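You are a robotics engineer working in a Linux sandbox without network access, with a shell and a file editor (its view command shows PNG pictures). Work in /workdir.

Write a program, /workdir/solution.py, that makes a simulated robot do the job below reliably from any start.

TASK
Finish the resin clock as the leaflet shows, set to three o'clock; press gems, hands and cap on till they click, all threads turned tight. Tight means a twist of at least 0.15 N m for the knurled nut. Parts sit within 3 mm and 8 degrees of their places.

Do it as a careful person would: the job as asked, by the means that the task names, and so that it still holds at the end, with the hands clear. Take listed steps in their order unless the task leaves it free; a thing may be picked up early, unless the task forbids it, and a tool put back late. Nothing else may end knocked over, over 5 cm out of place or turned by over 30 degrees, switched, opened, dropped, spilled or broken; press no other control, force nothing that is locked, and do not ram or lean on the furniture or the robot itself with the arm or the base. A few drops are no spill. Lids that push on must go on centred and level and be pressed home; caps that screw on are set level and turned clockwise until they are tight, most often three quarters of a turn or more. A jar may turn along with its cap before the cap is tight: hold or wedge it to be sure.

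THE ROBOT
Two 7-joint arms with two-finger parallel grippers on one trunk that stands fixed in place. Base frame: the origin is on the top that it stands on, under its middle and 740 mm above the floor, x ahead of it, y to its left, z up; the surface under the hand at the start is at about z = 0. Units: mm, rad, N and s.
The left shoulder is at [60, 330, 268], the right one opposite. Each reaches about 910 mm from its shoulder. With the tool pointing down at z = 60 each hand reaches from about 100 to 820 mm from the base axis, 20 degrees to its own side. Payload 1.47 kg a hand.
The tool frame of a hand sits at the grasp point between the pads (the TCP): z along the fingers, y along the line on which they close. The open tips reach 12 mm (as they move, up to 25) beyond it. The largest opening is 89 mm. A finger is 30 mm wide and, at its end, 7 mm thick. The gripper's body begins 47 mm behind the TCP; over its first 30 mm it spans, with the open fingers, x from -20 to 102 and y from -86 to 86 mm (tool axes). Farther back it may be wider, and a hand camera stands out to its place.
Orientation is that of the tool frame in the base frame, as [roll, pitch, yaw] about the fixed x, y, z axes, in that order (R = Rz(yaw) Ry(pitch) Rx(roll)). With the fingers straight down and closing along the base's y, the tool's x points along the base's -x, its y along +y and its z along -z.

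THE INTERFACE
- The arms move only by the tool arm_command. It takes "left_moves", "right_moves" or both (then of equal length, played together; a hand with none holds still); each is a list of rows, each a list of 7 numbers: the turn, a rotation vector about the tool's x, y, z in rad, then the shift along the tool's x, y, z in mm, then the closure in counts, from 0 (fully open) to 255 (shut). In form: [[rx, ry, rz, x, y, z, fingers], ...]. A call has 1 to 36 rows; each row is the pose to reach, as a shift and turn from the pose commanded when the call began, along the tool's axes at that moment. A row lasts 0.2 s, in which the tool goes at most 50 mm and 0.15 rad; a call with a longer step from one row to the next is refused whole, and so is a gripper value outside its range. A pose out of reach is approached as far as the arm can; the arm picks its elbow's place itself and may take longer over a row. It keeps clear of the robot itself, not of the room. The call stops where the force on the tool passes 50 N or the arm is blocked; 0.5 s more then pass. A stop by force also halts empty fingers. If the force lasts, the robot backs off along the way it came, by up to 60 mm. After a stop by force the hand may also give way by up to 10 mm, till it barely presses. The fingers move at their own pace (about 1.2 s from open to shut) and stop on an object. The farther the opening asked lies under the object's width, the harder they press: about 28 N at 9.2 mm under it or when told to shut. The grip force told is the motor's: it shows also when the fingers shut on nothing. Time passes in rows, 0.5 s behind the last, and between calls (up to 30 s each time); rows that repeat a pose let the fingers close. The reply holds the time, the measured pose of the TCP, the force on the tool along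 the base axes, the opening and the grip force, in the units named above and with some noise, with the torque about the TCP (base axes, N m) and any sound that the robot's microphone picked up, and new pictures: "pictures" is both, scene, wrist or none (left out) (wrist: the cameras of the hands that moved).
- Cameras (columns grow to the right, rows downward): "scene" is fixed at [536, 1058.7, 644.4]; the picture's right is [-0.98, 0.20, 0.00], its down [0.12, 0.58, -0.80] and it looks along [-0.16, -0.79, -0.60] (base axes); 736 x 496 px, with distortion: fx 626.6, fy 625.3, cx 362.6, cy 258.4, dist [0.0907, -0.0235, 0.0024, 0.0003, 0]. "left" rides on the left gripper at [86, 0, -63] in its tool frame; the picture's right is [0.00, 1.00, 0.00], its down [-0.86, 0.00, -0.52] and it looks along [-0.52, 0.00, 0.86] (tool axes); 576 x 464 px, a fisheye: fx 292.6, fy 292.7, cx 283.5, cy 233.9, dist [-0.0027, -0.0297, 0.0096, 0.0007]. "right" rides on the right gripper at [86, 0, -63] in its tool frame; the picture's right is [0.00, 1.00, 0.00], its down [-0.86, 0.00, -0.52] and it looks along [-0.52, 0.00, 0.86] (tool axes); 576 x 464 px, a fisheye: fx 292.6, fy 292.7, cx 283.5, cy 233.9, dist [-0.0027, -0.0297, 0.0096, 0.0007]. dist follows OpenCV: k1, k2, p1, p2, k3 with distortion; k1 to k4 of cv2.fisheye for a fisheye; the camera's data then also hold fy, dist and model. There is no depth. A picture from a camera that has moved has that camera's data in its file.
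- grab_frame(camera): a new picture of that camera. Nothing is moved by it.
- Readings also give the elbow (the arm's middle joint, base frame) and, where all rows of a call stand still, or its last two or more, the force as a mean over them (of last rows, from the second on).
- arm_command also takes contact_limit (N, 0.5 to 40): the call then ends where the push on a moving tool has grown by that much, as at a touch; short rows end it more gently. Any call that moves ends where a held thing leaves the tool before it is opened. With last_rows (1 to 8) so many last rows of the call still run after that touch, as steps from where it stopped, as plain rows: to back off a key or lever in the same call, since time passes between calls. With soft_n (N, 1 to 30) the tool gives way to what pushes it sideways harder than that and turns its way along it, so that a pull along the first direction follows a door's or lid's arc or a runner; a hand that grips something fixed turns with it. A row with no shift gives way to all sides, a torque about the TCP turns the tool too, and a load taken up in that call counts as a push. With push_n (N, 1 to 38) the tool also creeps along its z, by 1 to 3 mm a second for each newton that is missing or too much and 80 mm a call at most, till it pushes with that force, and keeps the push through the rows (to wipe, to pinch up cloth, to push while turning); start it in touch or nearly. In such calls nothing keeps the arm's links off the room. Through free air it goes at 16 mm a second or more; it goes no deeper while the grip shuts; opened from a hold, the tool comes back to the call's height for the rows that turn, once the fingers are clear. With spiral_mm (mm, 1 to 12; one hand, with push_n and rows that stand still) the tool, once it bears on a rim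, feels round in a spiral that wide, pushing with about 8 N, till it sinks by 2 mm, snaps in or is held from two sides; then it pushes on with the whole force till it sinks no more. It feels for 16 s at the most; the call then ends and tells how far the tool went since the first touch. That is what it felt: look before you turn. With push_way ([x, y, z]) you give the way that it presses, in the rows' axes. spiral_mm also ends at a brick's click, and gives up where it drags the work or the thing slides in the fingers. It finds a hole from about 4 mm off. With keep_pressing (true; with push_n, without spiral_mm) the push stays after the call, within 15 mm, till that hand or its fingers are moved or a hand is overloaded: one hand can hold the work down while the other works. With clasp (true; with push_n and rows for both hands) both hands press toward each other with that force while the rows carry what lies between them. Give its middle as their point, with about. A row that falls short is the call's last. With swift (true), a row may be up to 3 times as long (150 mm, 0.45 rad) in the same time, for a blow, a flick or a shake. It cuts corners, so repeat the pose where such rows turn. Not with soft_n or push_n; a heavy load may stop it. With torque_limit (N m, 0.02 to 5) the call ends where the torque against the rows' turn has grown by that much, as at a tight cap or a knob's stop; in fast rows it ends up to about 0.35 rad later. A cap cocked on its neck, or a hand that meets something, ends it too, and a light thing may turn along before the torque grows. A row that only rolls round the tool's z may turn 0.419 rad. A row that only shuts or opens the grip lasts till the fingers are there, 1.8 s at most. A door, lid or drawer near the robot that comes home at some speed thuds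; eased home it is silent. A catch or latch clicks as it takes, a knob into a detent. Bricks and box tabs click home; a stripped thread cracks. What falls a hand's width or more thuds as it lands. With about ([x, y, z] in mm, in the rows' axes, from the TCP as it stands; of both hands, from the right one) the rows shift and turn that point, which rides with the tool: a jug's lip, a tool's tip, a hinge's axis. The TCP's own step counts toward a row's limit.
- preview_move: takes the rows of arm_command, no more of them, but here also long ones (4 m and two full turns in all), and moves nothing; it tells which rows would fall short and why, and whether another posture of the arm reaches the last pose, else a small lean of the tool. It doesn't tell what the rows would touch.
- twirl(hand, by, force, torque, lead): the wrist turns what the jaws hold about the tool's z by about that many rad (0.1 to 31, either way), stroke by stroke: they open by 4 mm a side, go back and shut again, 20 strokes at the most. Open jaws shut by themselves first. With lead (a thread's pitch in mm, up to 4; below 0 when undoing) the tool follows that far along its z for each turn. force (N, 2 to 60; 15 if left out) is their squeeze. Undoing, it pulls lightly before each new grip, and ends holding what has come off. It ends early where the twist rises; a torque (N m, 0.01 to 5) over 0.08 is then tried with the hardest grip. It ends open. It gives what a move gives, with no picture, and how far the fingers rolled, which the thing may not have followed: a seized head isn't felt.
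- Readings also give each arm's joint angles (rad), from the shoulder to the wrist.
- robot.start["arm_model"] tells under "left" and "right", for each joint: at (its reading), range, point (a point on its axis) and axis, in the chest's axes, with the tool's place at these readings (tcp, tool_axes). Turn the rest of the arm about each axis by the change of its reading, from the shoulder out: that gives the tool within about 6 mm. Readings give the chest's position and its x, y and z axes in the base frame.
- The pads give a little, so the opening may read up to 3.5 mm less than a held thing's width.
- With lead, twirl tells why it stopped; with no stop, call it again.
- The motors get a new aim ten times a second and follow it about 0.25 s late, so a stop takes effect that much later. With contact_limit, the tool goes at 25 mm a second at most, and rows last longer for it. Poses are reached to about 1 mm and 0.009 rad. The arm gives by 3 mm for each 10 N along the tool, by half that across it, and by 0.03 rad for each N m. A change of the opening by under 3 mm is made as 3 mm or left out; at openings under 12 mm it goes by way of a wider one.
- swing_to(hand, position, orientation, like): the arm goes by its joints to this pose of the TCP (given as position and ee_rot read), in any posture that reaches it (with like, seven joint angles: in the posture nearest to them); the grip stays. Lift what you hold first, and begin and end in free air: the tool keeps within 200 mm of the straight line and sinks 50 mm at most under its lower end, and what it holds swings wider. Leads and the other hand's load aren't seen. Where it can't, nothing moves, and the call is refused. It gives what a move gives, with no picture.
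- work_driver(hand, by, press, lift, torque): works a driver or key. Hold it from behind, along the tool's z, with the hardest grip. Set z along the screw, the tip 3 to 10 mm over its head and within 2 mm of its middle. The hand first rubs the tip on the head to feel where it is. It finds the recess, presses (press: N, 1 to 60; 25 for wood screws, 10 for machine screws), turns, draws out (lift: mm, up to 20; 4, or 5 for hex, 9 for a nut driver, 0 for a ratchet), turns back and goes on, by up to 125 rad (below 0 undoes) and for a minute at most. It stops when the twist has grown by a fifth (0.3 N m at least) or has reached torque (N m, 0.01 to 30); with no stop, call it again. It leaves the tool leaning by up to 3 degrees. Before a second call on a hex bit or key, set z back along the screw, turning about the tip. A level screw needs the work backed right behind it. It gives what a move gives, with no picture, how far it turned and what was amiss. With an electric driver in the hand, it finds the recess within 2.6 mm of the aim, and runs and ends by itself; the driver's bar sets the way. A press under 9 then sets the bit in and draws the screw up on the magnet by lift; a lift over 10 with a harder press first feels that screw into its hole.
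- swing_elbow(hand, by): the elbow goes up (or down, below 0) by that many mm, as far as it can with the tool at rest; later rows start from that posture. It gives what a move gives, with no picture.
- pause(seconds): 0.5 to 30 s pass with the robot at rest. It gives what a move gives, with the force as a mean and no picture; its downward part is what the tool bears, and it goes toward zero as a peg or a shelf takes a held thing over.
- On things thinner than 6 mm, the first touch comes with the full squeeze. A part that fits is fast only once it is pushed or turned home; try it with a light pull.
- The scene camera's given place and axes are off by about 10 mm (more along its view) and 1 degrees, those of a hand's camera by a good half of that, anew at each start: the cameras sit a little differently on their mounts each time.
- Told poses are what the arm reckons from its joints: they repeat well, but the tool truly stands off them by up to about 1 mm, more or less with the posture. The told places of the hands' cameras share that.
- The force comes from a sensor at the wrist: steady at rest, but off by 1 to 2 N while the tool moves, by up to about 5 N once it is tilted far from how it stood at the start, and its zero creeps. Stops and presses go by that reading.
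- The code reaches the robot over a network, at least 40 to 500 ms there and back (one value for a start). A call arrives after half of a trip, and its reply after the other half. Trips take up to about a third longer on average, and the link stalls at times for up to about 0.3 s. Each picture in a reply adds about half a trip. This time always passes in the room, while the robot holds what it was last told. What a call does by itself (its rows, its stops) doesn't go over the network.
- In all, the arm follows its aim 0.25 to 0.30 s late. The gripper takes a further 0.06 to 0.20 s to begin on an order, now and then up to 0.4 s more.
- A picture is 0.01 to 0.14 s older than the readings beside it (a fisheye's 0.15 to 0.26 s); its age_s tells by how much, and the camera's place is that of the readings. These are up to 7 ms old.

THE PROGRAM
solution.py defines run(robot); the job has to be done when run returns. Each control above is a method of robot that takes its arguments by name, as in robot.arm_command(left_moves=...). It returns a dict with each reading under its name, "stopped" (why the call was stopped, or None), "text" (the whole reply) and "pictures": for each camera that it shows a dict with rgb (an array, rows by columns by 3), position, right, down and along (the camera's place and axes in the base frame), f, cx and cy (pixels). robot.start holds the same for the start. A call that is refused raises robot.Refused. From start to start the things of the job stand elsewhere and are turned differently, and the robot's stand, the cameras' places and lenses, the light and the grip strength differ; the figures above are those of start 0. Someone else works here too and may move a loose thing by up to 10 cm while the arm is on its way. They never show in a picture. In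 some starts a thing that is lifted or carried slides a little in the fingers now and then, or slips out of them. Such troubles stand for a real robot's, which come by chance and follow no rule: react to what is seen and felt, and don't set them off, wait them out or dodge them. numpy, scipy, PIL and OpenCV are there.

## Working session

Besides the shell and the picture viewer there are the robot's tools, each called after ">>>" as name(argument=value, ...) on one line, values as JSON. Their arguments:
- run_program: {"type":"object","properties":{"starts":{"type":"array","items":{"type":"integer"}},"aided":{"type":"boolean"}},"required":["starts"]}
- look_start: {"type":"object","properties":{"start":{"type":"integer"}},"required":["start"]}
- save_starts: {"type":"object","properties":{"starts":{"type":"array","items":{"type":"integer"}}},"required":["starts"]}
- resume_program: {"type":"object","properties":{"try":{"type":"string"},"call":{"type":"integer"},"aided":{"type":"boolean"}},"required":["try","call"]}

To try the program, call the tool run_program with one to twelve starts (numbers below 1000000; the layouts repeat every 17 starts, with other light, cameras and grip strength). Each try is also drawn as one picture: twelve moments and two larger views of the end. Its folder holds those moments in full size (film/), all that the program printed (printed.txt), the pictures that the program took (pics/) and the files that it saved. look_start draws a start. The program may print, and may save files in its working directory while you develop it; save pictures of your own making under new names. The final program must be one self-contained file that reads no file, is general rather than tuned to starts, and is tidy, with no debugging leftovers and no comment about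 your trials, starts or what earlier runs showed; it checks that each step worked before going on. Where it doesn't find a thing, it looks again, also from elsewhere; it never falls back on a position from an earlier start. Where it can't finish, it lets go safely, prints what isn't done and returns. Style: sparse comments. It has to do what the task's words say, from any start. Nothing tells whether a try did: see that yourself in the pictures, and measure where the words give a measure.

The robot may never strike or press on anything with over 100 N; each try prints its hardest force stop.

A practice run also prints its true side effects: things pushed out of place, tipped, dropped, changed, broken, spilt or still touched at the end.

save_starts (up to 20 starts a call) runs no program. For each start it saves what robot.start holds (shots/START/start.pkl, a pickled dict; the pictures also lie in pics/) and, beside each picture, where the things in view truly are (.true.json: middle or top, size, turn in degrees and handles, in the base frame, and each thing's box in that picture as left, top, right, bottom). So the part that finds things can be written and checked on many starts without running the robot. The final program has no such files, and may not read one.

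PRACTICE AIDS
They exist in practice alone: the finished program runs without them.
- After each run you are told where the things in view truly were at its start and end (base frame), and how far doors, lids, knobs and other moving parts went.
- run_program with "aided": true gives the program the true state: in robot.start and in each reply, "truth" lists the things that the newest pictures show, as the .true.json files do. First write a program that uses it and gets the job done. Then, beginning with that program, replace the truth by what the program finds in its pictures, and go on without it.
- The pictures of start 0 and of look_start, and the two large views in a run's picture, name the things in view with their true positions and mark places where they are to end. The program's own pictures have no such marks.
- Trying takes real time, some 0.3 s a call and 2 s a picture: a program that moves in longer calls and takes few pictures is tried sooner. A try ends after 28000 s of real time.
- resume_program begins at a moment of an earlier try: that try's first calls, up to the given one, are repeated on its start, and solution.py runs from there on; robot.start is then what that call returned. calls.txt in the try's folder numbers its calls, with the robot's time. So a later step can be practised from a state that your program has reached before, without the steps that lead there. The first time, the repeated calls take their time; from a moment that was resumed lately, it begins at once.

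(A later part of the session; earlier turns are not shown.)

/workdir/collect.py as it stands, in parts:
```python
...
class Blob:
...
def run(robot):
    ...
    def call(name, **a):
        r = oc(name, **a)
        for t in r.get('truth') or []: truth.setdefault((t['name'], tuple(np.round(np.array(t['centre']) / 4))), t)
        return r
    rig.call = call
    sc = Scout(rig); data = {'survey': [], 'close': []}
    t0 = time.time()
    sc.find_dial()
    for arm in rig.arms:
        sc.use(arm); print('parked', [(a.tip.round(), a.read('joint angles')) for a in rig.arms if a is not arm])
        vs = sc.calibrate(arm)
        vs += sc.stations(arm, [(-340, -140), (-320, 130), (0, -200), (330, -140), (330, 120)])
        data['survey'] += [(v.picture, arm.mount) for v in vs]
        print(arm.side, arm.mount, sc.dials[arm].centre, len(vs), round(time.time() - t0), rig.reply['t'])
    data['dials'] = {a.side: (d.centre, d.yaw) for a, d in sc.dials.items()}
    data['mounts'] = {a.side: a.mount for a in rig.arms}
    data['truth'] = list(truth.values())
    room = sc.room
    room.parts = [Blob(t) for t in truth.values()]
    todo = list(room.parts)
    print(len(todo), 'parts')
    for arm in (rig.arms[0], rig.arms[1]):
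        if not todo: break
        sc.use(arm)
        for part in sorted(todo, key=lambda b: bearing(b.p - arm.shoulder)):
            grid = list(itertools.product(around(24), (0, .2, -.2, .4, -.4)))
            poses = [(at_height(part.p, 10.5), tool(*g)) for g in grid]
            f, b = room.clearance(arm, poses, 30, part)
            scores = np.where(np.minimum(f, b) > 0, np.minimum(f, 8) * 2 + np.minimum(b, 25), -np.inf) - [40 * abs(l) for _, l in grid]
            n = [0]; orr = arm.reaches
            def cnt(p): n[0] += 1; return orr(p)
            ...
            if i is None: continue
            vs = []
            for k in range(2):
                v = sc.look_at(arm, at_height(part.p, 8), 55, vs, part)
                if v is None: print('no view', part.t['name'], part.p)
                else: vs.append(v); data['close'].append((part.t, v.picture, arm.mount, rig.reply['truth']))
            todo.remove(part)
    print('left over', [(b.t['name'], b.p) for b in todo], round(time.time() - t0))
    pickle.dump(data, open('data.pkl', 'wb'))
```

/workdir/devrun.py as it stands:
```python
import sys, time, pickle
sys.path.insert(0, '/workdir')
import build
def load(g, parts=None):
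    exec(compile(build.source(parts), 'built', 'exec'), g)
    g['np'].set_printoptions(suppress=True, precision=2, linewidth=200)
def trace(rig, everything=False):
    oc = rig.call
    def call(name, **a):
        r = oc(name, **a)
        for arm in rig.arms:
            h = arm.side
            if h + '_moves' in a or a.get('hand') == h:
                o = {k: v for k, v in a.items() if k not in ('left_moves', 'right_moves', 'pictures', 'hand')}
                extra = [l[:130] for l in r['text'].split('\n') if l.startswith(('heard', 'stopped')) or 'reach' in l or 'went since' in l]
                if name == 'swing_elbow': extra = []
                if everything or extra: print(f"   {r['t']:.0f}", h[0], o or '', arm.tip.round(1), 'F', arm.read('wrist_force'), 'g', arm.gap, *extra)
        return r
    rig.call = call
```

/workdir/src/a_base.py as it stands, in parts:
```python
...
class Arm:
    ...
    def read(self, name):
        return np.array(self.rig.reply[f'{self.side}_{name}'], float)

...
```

>>> run_program(starts=[16], aided=true)

```text
start 16: the program ran to its end; ended at 381 s after 206 calls; force stops 0; side effects: none; picture: runs/020_start16/film.png
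truly, at the start (base frame, mm): pink rosette middle [394.0, -488.0, 4.0], turned -123.0 degrees; red gem middle [256.0, 158.0, 11.0], turned 72.0 degrees; red gem middle [265.0, -115.0, 11.0], turned 176.0 degrees; black gem middle [155.0, -248.0, 11.0], turned -100.0 degrees; orange gem middle [472.0, 67.0, 11.0], turned 110.0 degrees; orange gem middle [509.0, -18.0, 11.0], turned 93.0 degrees; black gem middle [219.0, 54.0, 11.0], turned -111.0 degrees; green gem middle [113.0, -252.0, 11.0], turned -69.0 degrees; green gem middle [447.0, -47.0, 11.0], turned 62.0 degrees; black gem middle [466.0, -92.0, 11.0], turned -47.0 degrees; purple gem middle [173.0, -22.0, 11.0], turned 24.0 degrees; purple gem middle [219.0, -91.0, 11.0], turned 57.0 degrees; black gem middle [131.0, -67.0, 11.0], turned -164.0 degrees; knurled nut middle [328.0, -519.0, 5.0], turned -10.0 degrees; hour hand middle [281.0, -684.0, 5.0], turned -145.0 degrees; minute hand middle [332.0, -586.0, 5.0], turned -93.0 degrees
truly, at the end (base frame, mm): red gem middle [256.0, 158.0, 11.0], turned 72.0 degrees; red gem middle [265.0, -115.0, 11.0], turned 176.0 degrees; black gem middle [155.0, -248.0, 11.0], turned -100.0 degrees; orange gem middle [472.0, 67.0, 11.0], turned 110.0 degrees; orange gem middle [509.0, -18.0, 11.0], turned 93.0 degrees; black gem middle [219.0, 54.0, 11.0], turned -111.0 degrees; green gem middle [166.0, -317.0, 11.0], turned 157.0 degrees; green gem middle [447.0, -47.0, 11.0], turned 62.0 degrees; black gem middle [466.0, -92.0, 11.0], turned -47.0 degrees; purple gem middle [173.0, -22.0, 11.0], turned 24.0 degrees; purple gem middle [219.0, -91.0, 11.0], turned 57.0 degrees; black gem middle [131.0, -67.0, 11.0], turned -164.0 degrees; minute hand middle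 [332.0, -586.0, 5.0], turned -93.0 degrees; spindle cap middle [292.0, -472.0, 7.0], turned 98.0 degrees; gem holder middle [340.0, -10.0, 7.0], turned -90.0 degrees; clock face middle [360.0, -270.0, 40.0], turned -90.0 degrees
parked [(array([-40., 602., 321.]), array([-1.78, -0.64, -0.09,  2.27, -0.06,  1.51,  1.57]))]
right [-4.52  6.23  1.68  0.   -0.    0.  ] [ 359.93 -269.82    0.  ] 11 48 82.6
parked [(array([-231., -575.,  321.]), array([-1.95, -0.37, -0.4 ,  2.04, -0.14,  1.44,  1.64]))]
left [ 4.68 -2.83  2.82  0.02  0.03 -0.01] [ 361.96 -268.58    0.  ] 9 96 169.6
16 parts
right orange gem [509. -18.] 547 previews 1 (array([ 5.5, -0.2]), np.float64(11.0), np.float64(26.0))
right black gem [ 155. -248.] 125 previews 1 (array([0. , 0.4]), np.float64(22.0), np.float64(25.0))
right green gem [ 113. -252.] 94 previews 2 (array([ 4.45, -0.4 ]), np.float64(4.0), np.float64(9.0))
left over [] 231
```

```bash
cd /workdir; python3 - <<'E'
p='/workdir/collect.py'; s=open(p).read()
s=s.replace("truth.setdefault((t['name'], tuple(np.round(np.array(t['centre']) / 4))), t)","""
            if 'holder' in t['name'] or 'face' in t['name']: data.setdefault('other', {})[t['name']] = t
            elif any(k in t['name'] for k in ('gem', 'hand', 'nut', 'cap', 'rosette')): truth.setdefault((t['name'], tuple(np.round(np.array(t['centre']) / 4))), t)""")
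s=s.replace("    for arm in (rig.arms[0], rig.arms[1]):\n        if not todo: break","""    for arm in (rig.arms[0], rig.arms[0], rig.arms[1]):
        new = [Blob(t) for t in truth.values() if all(t is not b.t for b in room.parts)]
        room.parts += new; todo += new
        if not todo: continue""")
s=s.replace("    pickle.dump(data","    data['all'] = list(truth.values())\n    pickle.dump(data")
s=s.replace("print('parked'","0 and print('parked'")
open(p,'w').write(s)
E
cp collect.py solution.py
```

```text
(no output)
```

>>> run_program(starts=[13,6,5,0,2,4,7,11], aided=true)

```text
start 13: the program ran to its end; ended at 344 s after 213 calls; force stops 0; side effects: none; picture: runs/021_start13/film.png
truly, at the start (base frame, mm): pink rosette middle [165.0, 12.0, 4.0], turned -163.0 degrees; red gem middle [703.0, 314.0, 11.0], turned -98.0 degrees; red gem middle [366.0, 368.0, 11.0], turned 60.0 degrees; black gem middle [253.0, 391.0, 11.0], turned 102.0 degrees; orange gem middle [473.0, 421.0, 11.0], turned -4.0 degrees; orange gem middle [620.0, 277.0, 8.0], turned 115.0 degrees; black gem middle [605.0, 228.0, 11.0], turned -154.0 degrees; green gem middle [653.0, 303.0, 11.0], turned -4.0 degrees; green gem middle [791.0, 398.0, 11.0], turned -17.0 degrees; black gem middle [602.0, 549.0, 11.0], turned 56.0 degrees; purple gem middle [401.0, 409.0, 11.0], turned 66.0 degrees; purple gem middle [368.0, 497.0, 11.0], turned 45.0 degrees; black gem middle [337.0, 400.0, 11.0], turned 179.0 degrees; knurled nut middle [265.0, 99.0, 5.0], turned -116.0 degrees; hour hand middle [37.0, 170.0, 5.0], turned -92.0 degrees; minute hand middle [283.0, 5.0, 5.0], turned 21.0 degrees
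truly, at the end (base frame, mm): pink rosette middle [165.0, 12.0, 4.0], turned -163.0 degrees; red gem middle [703.0, 314.0, 11.0], turned -98.0 degrees; red gem middle [366.0, 368.0, 11.0], turned 60.0 degrees; black gem middle [253.0, 391.0, 11.0], turned 102.0 degrees; orange gem middle [473.0, 421.0, 11.0], turned -4.0 degrees; orange gem middle [620.0, 277.0, 8.0], turned 115.0 degrees; black gem middle [605.0, 228.0, 11.0], turned -154.0 degrees; green gem middle [653.0, 303.0, 11.0], turned -4.0 degrees; green gem middle [791.0, 398.0, 11.0], turned -17.0 degrees; black gem middle [602.0, 549.0, 11.0], turned 56.0 degrees; purple gem middle [401.0, 409.0, 11.0], turned 66.0 degrees; purple gem middle [368.0, 497.0, 11.0], turned 45.0 degrees; black gem middle [337.0, 400.0, 11.0], turned 179.0 degrees; knurled nut middle [265.0, 99.0, 5.0], turned -116.0 degrees; hour hand middle [37.0, 170.0, 5.0], turned -92.0 degrees; minute hand middle [283.0, 5.0, 5.0], turned 21.0 degrees
left [  1.04   4.34 -10.86   0.    -0.02   0.  ] [417.65 190.44   0.  ] 13 57 81.2
right [ 0.39  3.24 -9.84  0.01  0.01 -0.01] [417.86 190.77   0.  ] 7 86 122.4
16 parts
left hour hand [ 37. 170.] 162 previews 12 None
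left green gem [791. 398.] 734 previews 1 (array([2.88, 0.2 ]), np.float64(80.0), np.float64(47.0))
left black gem [253. 391.] 202 previews 1 (array([1.05, 0.2 ]), np.float64(43.0), np.float64(47.0))
left hour hand [ 37. 170.] 162 previews 1 (array([ 0.26, -0.4 ]), np.float64(72.0), np.float64(35.0))
   338 l  [ 53.1 154.6  91.7] F [ 0.2 -0.2  0. ] g 88.7 left hand out of reach, approached as far as the arm can: row 2 (row 2: joint 1, 2 at its end (1 is at the shoulder); short by 6.0
   340 l  [ 53.  154.4  93.8] F [-0.2 -0.6  0.1] g 88.7 left hand out of reach, approached as far as the arm can: row 3 (row 3: joint 1, 2 at its end (1 is at the shoulder); short by 8.0
no view hour hand [ 37. 170.   5.]
left over [] 258

start 6: the program ran to its end; ended at 370 s after 197 calls; force stops 0; side effects: none; picture: runs/021_start6/film.png
truly, at the start (base frame, mm): pink rosette middle [454.0, -386.0, 4.0], turned -63.0 degrees; red gem middle [165.0, 38.0, 11.0], turned 106.0 degrees; red gem middle [461.0, 153.0, 11.0], turned 39.0 degrees; black gem middle [204.0, 1.0, 11.0], turned 100.0 degrees; orange gem middle [204.0, 134.0, 11.0], turned -24.0 degrees; orange gem middle [199.0, -64.0, 11.0], turned -126.0 degrees; black gem middle [391.0, 253.0, 11.0], turned -78.0 degrees; green gem middle [162.0, -128.0, 11.0], turned -64.0 degrees; green gem middle [506.0, 102.0, 11.0], turned 122.0 degrees; black gem middle [442.0, 15.0, 11.0], turned 168.0 degrees; purple gem middle [458.0, 81.0, 9.0], turned -86.0 degrees; purple gem middle [574.0, 184.0, 11.0], turned -75.0 degrees; black gem middle [155.0, -19.0, 11.0], turned -166.0 degrees; knurled nut middle [163.0, -230.0, 5.0], turned -78.0 degrees; hour hand middle [348.0, -435.0, 5.0], turned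 166.0 degrees; minute hand middle [260.0, -393.0, 5.0], turned 134.0 degrees
truly, at the end (base frame, mm): pink rosette middle [454.0, -386.0, 4.0], turned -63.0 degrees; red gem middle [165.0, 38.0, 11.0], turned 106.0 degrees; red gem middle [461.0, 153.0, 11.0], turned 39.0 degrees; black gem middle [204.0, 1.0, 11.0], turned 100.0 degrees; orange gem middle [204.0, 134.0, 11.0], turned -24.0 degrees; orange gem middle [199.0, -64.0, 11.0], turned -126.0 degrees; black gem middle [391.0, 253.0, 11.0], turned -78.0 degrees; green gem middle [162.0, -128.0, 11.0], turned -64.0 degrees; green gem middle [506.0, 102.0, 11.0], turned 122.0 degrees; black gem middle [442.0, 15.0, 11.0], turned 168.0 degrees; purple gem middle [458.0, 81.0, 9.0], turned -86.0 degrees; purple gem middle [574.0, 184.0, 11.0], turned -75.0 degrees; black gem middle [155.0, -19.0, 11.0], turned -166.0 degrees; knurled nut middle [163.0, -230.0, 5.0], turned -78.0 degrees; gem holder middle [340.0, 90.0, 7.0], turned -90.0 degrees; clock face middle [360.0, -170.0, 40.0], turned -90.0 degrees
right [ 1.08  5.59  0.51 -0.01  0.01 -0.01] [ 359.67 -170.35    0.  ] 11 57 83.6
left [ 2.59  1.72  0.66  0.01 -0.    0.01] [ 359.75 -170.86    0.  ] 9 100 150.0
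16 parts
right minute hand [ 260. -393.] 210 previews 1 (array([0.52, 0.2 ]), np.float64(57.0), np.float64(47.0))
right knurled nut [ 163. -230.] 144 previews 1 (array([0. , 0.4]), np.float64(44.0), np.float64(43.0))
right purple gem [574. 184.] 727 previews 1 (array([4.19, 0.2 ]), np.float64(65.0), np.float64(36.0))
left over [] 257

start 5: the program ran to its end; ended at 361 s after 199 calls; force stops 0; side effects: none; picture: runs/021_start5/film.png
truly, at the start (base frame, mm): pink rosette middle [352.0, -555.0, 4.0], turned -79.0 degrees; red gem middle [137.0, -26.0, 11.0], turned 105.0 degrees; red gem middle [504.0, -80.0, 11.0], turned 36.0 degrees; black gem middle [457.0, 13.0, 11.0], turned 177.0 degrees; orange gem middle [239.0, 249.0, 11.0], turned 64.0 degrees; orange gem middle [175.0, -122.0, 11.0], turned -150.0 degrees; black gem middle [404.0, 204.0, 12.0], turned -112.0 degrees; green gem middle [113.0, -108.0, 11.0], turned 3.0 degrees; green gem middle [162.0, 43.0, 11.0], turned 43.0 degrees; black gem middle [469.0, 141.0, 11.0], turned -150.0 degrees; purple gem middle [304.0, 250.0, 11.0], turned -83.0 degrees; purple gem middle [480.0, 59.0, 11.0], turned 45.0 degrees; black gem middle [508.0, -126.0, 11.0], turned -164.0 degrees; knurled nut middle [231.0, -464.0, 5.0], turned 152.0 degrees; hour hand middle [468.0, -497.0, 5.0], turned 76.0 degrees; minute hand middle [334.0, -475.0, 5.0], turned 118.0 degrees
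truly, at the end (base frame, mm): pink rosette middle [352.0, -555.0, 4.0], turned -79.0 degrees; red gem middle [137.0, -26.0, 11.0], turned 105.0 degrees; red gem middle [504.0, -80.0, 11.0], turned 36.0 degrees; black gem middle [457.0, 13.0, 11.0], turned 177.0 degrees; orange gem middle [239.0, 249.0, 11.0], turned 64.0 degrees; orange gem middle [175.0, -122.0, 11.0], turned -150.0 degrees; black gem middle [404.0, 204.0, 12.0], turned -112.0 degrees; green gem middle [113.0, -108.0, 11.0], turned 3.0 degrees; green gem middle [162.0, 43.0, 11.0], turned 43.0 degrees; black gem middle [469.0, 141.0, 11.0], turned -150.0 degrees; purple gem middle [304.0, 250.0, 11.0], turned -83.0 degrees; purple gem middle [480.0, 59.0, 11.0], turned 45.0 degrees; black gem middle [508.0, -126.0, 11.0], turned -164.0 degrees; knurled nut middle [231.0, -464.0, 5.0], turned 152.0 degrees; hour hand middle [468.0, -497.0, 5.0], turned 76.0 degrees; minute hand middle [334.0, -475.0, 5.0], turned 118.0 degrees
right [ -3.41  -5.27 -12.28  -0.01  -0.01  -0.  ] [ 359.89 -169.85    0.  ] 11 62 88.9
left [-3.77 -2.04  3.94  0.   -0.   -0.  ] [ 360.32 -170.09    0.  ] 9 109 159.7
17 parts
right black gem [ 508. -126.] 492 previews 0 None
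right red gem [504. -80.] 510 previews 0 None
right spindle cap [ 140. -255.] 110 previews 1 (array([ 4.19, -0.4 ]), np.float64(29.0), np.float64(25.0))
right black gem [ 508. -126.] 492 previews 0 None
right red gem [504. -80.] 510 previews 0 None
left black gem [ 508. -126.] 639 previews 0 None
left red gem [504. -80.] 604 previews 0 None
left over [('red gem', array([504., -80.,  11.])), ('black gem', array([ 508., -126.,   11.]))] 257

start 0: the program ran to its end; ended at 285 s after 171 calls; force stops 0; side effects: none; picture: runs/021_start0/film.png
truly, at the start (base frame, mm): pink rosette middle [119.0, 124.0, 4.0], turned 130.0 degrees; red gem middle [254.0, 310.0, 11.0], turned 5.0 degrees; red gem middle [739.0, 336.0, 11.0], turned 1.0 degrees; black gem middle [750.0, 211.0, 11.0], turned 57.0 degrees; orange gem middle [741.0, 281.0, 11.0], turned -9.0 degrees; orange gem middle [455.0, 501.0, 11.0], turned -150.0 degrees; black gem middle [651.0, 558.0, 11.0], turned -73.0 degrees; green gem middle [479.0, 343.0, 9.0], turned -178.0 degrees; green gem middle [684.0, 194.0, 11.0], turned -11.0 degrees; black gem middle [398.0, 429.0, 11.0], turned 122.0 degrees; purple gem middle [604.0, 160.0, 11.0], turned 66.0 degrees; purple gem middle [626.0, 209.0, 11.0], turned -168.0 degrees; black gem middle [548.0, 110.0, 11.0], turned -149.0 degrees; knurled nut middle [356.0, -21.0, 5.0], turned -36.0 degrees; hour hand middle [199.0, 129.0, 5.0], turned 134.0 degrees; minute hand middle [189.0, -88.0, 5.0], turned -3.0 degrees
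truly, at the end (base frame, mm): pink rosette middle [119.0, 124.0, 4.0], turned 130.0 degrees; red gem middle [254.0, 310.0, 11.0], turned 5.0 degrees; red gem middle [739.0, 336.0, 11.0], turned 1.0 degrees; black gem middle [750.0, 211.0, 11.0], turned 57.0 degrees; orange gem middle [741.0, 281.0, 11.0], turned -9.0 degrees; orange gem middle [455.0, 501.0, 11.0], turned -150.0 degrees; black gem middle [651.0, 558.0, 11.0], turned -73.0 degrees; green gem middle [479.0, 343.0, 9.0], turned -178.0 degrees; green gem middle [684.0, 194.0, 11.0], turned -11.0 degrees; black gem middle [398.0, 429.0, 11.0], turned 122.0 degrees; purple gem middle [604.0, 160.0, 11.0], turned 66.0 degrees; purple gem middle [626.0, 209.0, 11.0], turned -168.0 degrees; black gem middle [548.0, 110.0, 11.0], turned -149.0 degrees; knurled nut middle [356.0, -21.0, 5.0], turned -36.0 degrees; hour hand middle [199.0, 129.0, 5.0], turned 134.0 degrees; minute hand middle [189.0, -88.0, 5.0], turned -3.0 degrees
left [ 4.47  2.59  8.53 -0.01 -0.    0.01] [417.28 190.79   0.  ] 13 59 83.5
right [ 4.04 -2.43 -5.26 -0.   -0.02  0.04] [418.5  189.89   0.  ] 7 86 121.7
16 parts
left black gem [548. 110.] 535 previews 0 None
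left purple gem [604. 160.] 570 previews 0 None
left green gem [684. 194.] 639 previews 0 None
left black gem [750. 211.] 700 previews 1 (array([ 4.45, -0.4 ]), np.float64(1.0), np.float64(7.0))
left red gem [254. 310.] 195 previews 1 (array([0.79, 0.2 ]), np.float64(44.0), np.float64(40.0))
left black gem [548. 110.] 535 previews 0 None
left purple gem [604. 160.] 570 previews 0 None
left green gem [684. 194.] 639 previews 0 None
right green gem [684. 194.] 815 previews 0 None
right purple gem [604. 160.] 732 previews 0 None
right black gem [548. 110.] 657 previews 0 None
left over [('green gem', array([684., 194.,  11.])), ('purple gem', array([604., 160.,  11.])), ('black gem', array([548., 110.,  11.]))] 209

start 2: the program crashed; ended at 50 s after 23 calls; force stops 0; side effects: none; picture: runs/021_start2/film.png
truly, at the start (base frame, mm): pink rosette middle [118.0, -183.0, 4.0], turned 52.0 degrees; red gem middle [465.0, -105.0, 11.0], turned 35.0 degrees; red gem middle [482.0, -29.0, 11.0], turned 106.0 degrees; black gem middle [504.0, 54.0, 11.0], turned 112.0 degrees; orange gem middle [199.0, -264.0, 11.0], turned -66.0 degrees; orange gem middle [366.0, -126.0, 11.0], turned 134.0 degrees; black gem middle [464.0, -39.0, 11.0], turned -133.0 degrees; green gem middle [534.0, -49.0, 11.0], turned 174.0 degrees; green gem middle [231.0, -33.0, 11.0], turned -83.0 degrees; black gem middle [402.0, 167.0, 11.0], turned -146.0 degrees; purple gem middle [197.0, -176.0, 11.0], turned 4.0 degrees; purple gem middle [145.0, -90.0, 11.0], turned -35.0 degrees; black gem middle [179.0, 6.0, 11.0], turned -26.0 degrees; knurled nut middle [173.0, -338.0, 5.0], turned -24.0 degrees; hour hand middle [359.0, -481.0, 5.0], turned -87.0 degrees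; minute hand middle [446.0, -572.0, 5.0], turned -93.0 degrees
truly, at the end (base frame, mm): pink rosette middle [118.0, -183.0, 4.0], turned 52.0 degrees; red gem middle [465.0, -105.0, 11.0], turned 35.0 degrees; red gem middle [482.0, -29.0, 11.0], turned 106.0 degrees; black gem middle [504.0, 54.0, 11.0], turned 112.0 degrees; orange gem middle [199.0, -264.0, 11.0], turned -66.0 degrees; orange gem middle [366.0, -126.0, 11.0], turned 134.0 degrees; black gem middle [464.0, -39.0, 11.0], turned -133.0 degrees; green gem middle [534.0, -49.0, 11.0], turned 174.0 degrees; green gem middle [231.0, -33.0, 11.0], turned -83.0 degrees; black gem middle [402.0, 167.0, 11.0], turned -146.0 degrees; purple gem middle [197.0, -176.0, 11.0], turned 4.0 degrees; purple gem middle [145.0, -90.0, 11.0], turned -35.0 degrees; black gem middle [179.0, 6.0, 11.0], turned -26.0 degrees; knurled nut middle [173.0, -338.0, 5.0], turned -24.0 degrees; hour hand middle [359.0, -481.0, 5.0], turned -87.0 degrees; minute hand middle [446.0, -572.0, 5.0], turned -93.0 degrees
Traceback (most recent call last):
  File "solution.py", line 23, in run
    vs = sc.calibrate(arm)
  File "built", line 585, in calibrate
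<run_path>.Trouble: the right camera could not be calibrated

start 4: the program ran to its end; ended at 450 s after 197 calls; force stops 2, the hardest at 63 N; side effects: none; picture: runs/021_start4/film.png
truly, at the start (base frame, mm): pink rosette middle [557.0, -257.0, 4.0], turned 118.0 degrees; red gem middle [84.0, -31.0, 11.0], turned -152.0 degrees; red gem middle [257.0, 90.0, 11.0], turned -46.0 degrees; black gem middle [453.0, 7.0, 11.0], turned -26.0 degrees; orange gem middle [133.0, 160.0, 11.0], turned 79.0 degrees; orange gem middle [299.0, -10.0, 9.0], turned 45.0 degrees; black gem middle [280.0, 126.0, 11.0], turned 99.0 degrees; green gem middle [138.0, -109.0, 11.0], turned -140.0 degrees; green gem middle [95.0, 203.0, 11.0], turned -127.0 degrees; black gem middle [238.0, -258.0, 11.0], turned -140.0 degrees; purple gem middle [59.0, -78.0, 11.0], turned -143.0 degrees; purple gem middle [41.0, 134.0, 11.0], turned 32.0 degrees; black gem middle [336.0, 57.0, 11.0], turned 1.0 degrees; knurled nut middle [549.0, -336.0, 5.0], turned 21.0 degrees; hour hand middle [644.0, -261.0, 5.0], turned 134.0 degrees; minute hand middle [569.0, -161.0, 5.0], turned -45.0 degrees
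truly, at the end (base frame, mm): pink rosette middle [557.0, -257.0, 4.0], turned 118.0 degrees; red gem middle [84.0, -31.0, 11.0], turned -152.0 degrees; red gem middle [257.0, 90.0, 11.0], turned -46.0 degrees; black gem middle [453.0, 7.0, 11.0], turned -26.0 degrees; orange gem middle [133.0, 160.0, 11.0], turned 79.0 degrees; orange gem middle [299.0, -10.0, 9.0], turned 45.0 degrees; black gem middle [280.0, 126.0, 11.0], turned 99.0 degrees; green gem middle [138.0, -109.0, 11.0], turned -140.0 degrees; green gem middle [95.0, 203.0, 11.0], turned -127.0 degrees; black gem middle [238.0, -258.0, 11.0], turned -140.0 degrees; purple gem middle [59.0, -78.0, 11.0], turned -143.0 degrees; purple gem middle [41.0, 134.0, 11.0], turned 32.0 degrees; black gem middle [336.0, 57.0, 11.0], turned 1.0 degrees; knurled nut middle [549.0, -336.0, 5.0], turned 21.0 degrees; hour hand middle [644.0, -261.0, 5.0], turned 134.0 degrees; minute hand middle [569.0, -161.0, 5.0], turned -45.0 degrees
right [ 4.92  3.33 -4.45  0.01 -0.01  0.01] [ 374.14 -148.62    0.  ] 11 68 100.4
   115 l  [204.3 527.7 322.4] F [-1.3  0.   1. ] g 88.7 stopped in row 13 (left hand): the force on the tool passed its limit at 63 N (the readings are from after the stop); the commande
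left [  0.89   4.23 -11.43  -0.01  -0.     0.01] [ 374.36 -148.38    0.  ] 9 113 167.9
16 parts
   173 l  [340.2 359.6 305.2] F [-0.6  0.   0.6] g 88.7 stopped in row 19 (left hand): the force on the tool passed its limit at 61 N (the readings are from after the stop); the commande
right minute hand [ 569. -161.] 536 previews 1 (array([3.14, 0.2 ]), np.float64(3.0), np.float64(17.0))
right black gem [ 238. -258.] 192 previews 1 (array([1.05, 0.2 ]), np.float64(23.0), np.float64(34.0))
right black gem [453.   7.] 518 previews 0 None
right orange gem [133. 160.] 495 previews 2 (array([ 3.4, -0.2]), np.float64(22.0), np.float64(39.0))
right red gem [ 84. -31.] 300 previews 2 (array([ 2.62, -0.2 ]), np.float64(18.0), np.float64(4.0))
right green gem [ 95. 203.] 534 previews 2 (array([ 2.09, -0.2 ]), np.float64(29.0), np.float64(42.0))
right purple gem [ 59. -78.] 252 previews 1 (array([ 2.36, -0.2 ]), np.float64(18.0), np.float64(20.0))
right purple gem [ 41. 134.] 464 previews 1 (array([0.26, 0.2 ]), np.float64(49.0), np.float64(31.0))
right black gem [453.   7.] 518 previews 0 None
left black gem [453.   7.] 509 previews 0 None
left over [('black gem', array([453.,   7.,  11.]))] 307

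start 7: the program crashed; ended at 45 s after 22 calls; force stops 0; side effects: none; picture: runs/021_start7/film.png
truly, at the start (base frame, mm): pink rosette middle [318.0, 366.0, 4.0], turned -157.0 degrees; red gem middle [360.0, 343.0, 11.0], turned -5.0 degrees; red gem middle [681.0, 268.0, 11.0], turned 131.0 degrees; black gem middle [388.0, 393.0, 11.0], turned 69.0 degrees; orange gem middle [603.0, 471.0, 17.0], turned 87.0 degrees; orange gem middle [731.0, 282.0, 11.0], turned 127.0 degrees; black gem middle [629.0, 262.0, 11.0], turned 64.0 degrees; green gem middle [331.0, 461.0, 11.0], turned 110.0 degrees; green gem middle [574.0, 244.0, 11.0], turned -80.0 degrees; black gem middle [763.0, 401.0, 11.0], turned 134.0 degrees; purple gem middle [693.0, 347.0, 11.0], turned -16.0 degrees; purple gem middle [591.0, 149.0, 11.0], turned -161.0 degrees; black gem middle [773.0, 343.0, 11.0], turned -90.0 degrees; knurled nut middle [192.0, -61.0, 5.0], turned 129.0 degrees; hour hand middle [291.0, 57.0, 5.0], turned -71.0 degrees; minute hand middle [112.0, 166.0, 5.0], turned 163.0 degrees
truly, at the end (base frame, mm): pink rosette middle [318.0, 366.0, 4.0], turned -157.0 degrees; red gem middle [360.0, 343.0, 11.0], turned -5.0 degrees; red gem middle [681.0, 268.0, 11.0], turned 131.0 degrees; black gem middle [388.0, 393.0, 11.0], turned 69.0 degrees; orange gem middle [603.0, 471.0, 17.0], turned 87.0 degrees; orange gem middle [731.0, 282.0, 11.0], turned 127.0 degrees; black gem middle [629.0, 262.0, 11.0], turned 64.0 degrees; green gem middle [331.0, 461.0, 11.0], turned 110.0 degrees; green gem middle [574.0, 244.0, 11.0], turned -80.0 degrees; black gem middle [763.0, 401.0, 11.0], turned 134.0 degrees; purple gem middle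 [693.0, 347.0, 11.0], turned -16.0 degrees; purple gem middle [591.0, 149.0, 11.0], turned -161.0 degrees; black gem middle [773.0, 343.0, 11.0], turned -90.0 degrees; knurled nut middle [192.0, -61.0, 5.0], turned 129.0 degrees; hour hand middle [291.0, 57.0, 5.0], turned -71.0 degrees; minute hand middle [112.0, 166.0, 5.0], turned 163.0 degrees
Traceback (most recent call last):
  File "solution.py", line 23, in run
    vs = sc.calibrate(arm)
  File "built", line 585, in calibrate
<run_path>.Trouble: the left camera could not be calibrated

start 11: the program ran to its end; ended at 411 s after 191 calls; force stops 0; side effects: none; picture: runs/021_start11/film.png
truly, at the start (base frame, mm): pink rosette middle [547.0, -402.0, 4.0], turned -93.0 degrees; red gem middle [481.0, 9.0, 11.0], turned -79.0 degrees; red gem middle [338.0, -66.0, 11.0], turned 31.0 degrees; black gem middle [462.0, 134.0, 11.0], turned -33.0 degrees; orange gem middle [85.0, -93.0, 11.0], turned -160.0 degrees; orange gem middle [189.0, 133.0, 11.0], turned -13.0 degrees; black gem middle [181.0, 78.0, 11.0], turned 68.0 degrees; green gem middle [352.0, 194.0, 11.0], turned -174.0 degrees; green gem middle [69.0, -46.0, 11.0], turned -179.0 degrees; black gem middle [443.0, -35.0, 11.0], turned -4.0 degrees; purple gem middle [69.0, -139.0, 11.0], turned 126.0 degrees; purple gem middle [405.0, 112.0, 11.0], turned 44.0 degrees; black gem middle [470.0, 207.0, 11.0], turned 95.0 degrees; knurled nut middle [361.0, -549.0, 5.0], turned -69.0 degrees; hour hand middle [300.0, -564.0, 5.0], turned -38.0 degrees; minute hand middle [142.0, -164.0, 5.0], turned 42.0 degrees
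truly, at the end (base frame, mm): pink rosette middle [547.0, -402.0, 4.0], turned -93.0 degrees; red gem middle [481.0, 9.0, 11.0], turned -79.0 degrees; red gem middle [338.0, -66.0, 11.0], turned 31.0 degrees; black gem middle [462.0, 134.0, 11.0], turned -33.0 degrees; orange gem middle [85.0, -93.0, 11.0], turned -160.0 degrees; orange gem middle [189.0, 133.0, 11.0], turned -13.0 degrees; black gem middle [181.0, 78.0, 11.0], turned 68.0 degrees; green gem middle [352.0, 194.0, 11.0], turned -174.0 degrees; green gem middle [69.0, -46.0, 11.0], turned -179.0 degrees; black gem middle [443.0, -35.0, 11.0], turned -4.0 degrees; purple gem middle [69.0, -139.0, 11.0], turned 126.0 degrees; purple gem middle [405.0, 112.0, 11.0], turned 44.0 degrees; black gem middle [470.0, 207.0, 11.0], turned 95.0 degrees; knurled nut middle [361.0, -549.0, 5.0], turned -69.0 degrees; hour hand middle [300.0, -564.0, 5.0], turned -38.0 degrees; minute hand middle [142.0, -164.0, 5.0], turned 42.0 degrees
right [-0.5   4.25 -6.13  0.    0.01 -0.01] [ 309.29 -220.5     0.  ] 11 65 96.5
left [ 2.15 -2.84  9.58 -0.01  0.    0.02] [ 309.68 -220.44    0.  ] 9 118 175.6
16 parts
right pink rosette [ 547. -402.] 492 previews 0 None
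right black gem [443. -35.] 483 previews 1 (array([ 0. , -0.2]), np.float64(6.0), np.float64(33.0))
right red gem [481.   9.] 541 previews 0 None
right minute hand [ 142. -164.] 185 previews 1 (array([0.26, 0.2 ]), np.float64(16.0), np.float64(30.0))
right purple gem [  69. -139.] 191 previews 1 (array([0.52, 0.2 ]), np.float64(13.0), np.float64(31.0))
right green gem [ 69. -46.] 284 previews 1 (array([ 2.36, -0.4 ]), np.float64(14.0), np.float64(15.0))
right pink rosette [ 547. -402.] 492 previews 0 None
right red gem [481.   9.] 541 previews 0 None
left pink rosette [ 547. -402.] 879 previews 0 None
left red gem [481.   9.] 529 previews 0 None
left over [('pink rosette', array([ 547., -402.,    4.])), ('red gem', array([481.,   9.,  11.]))] 279
```

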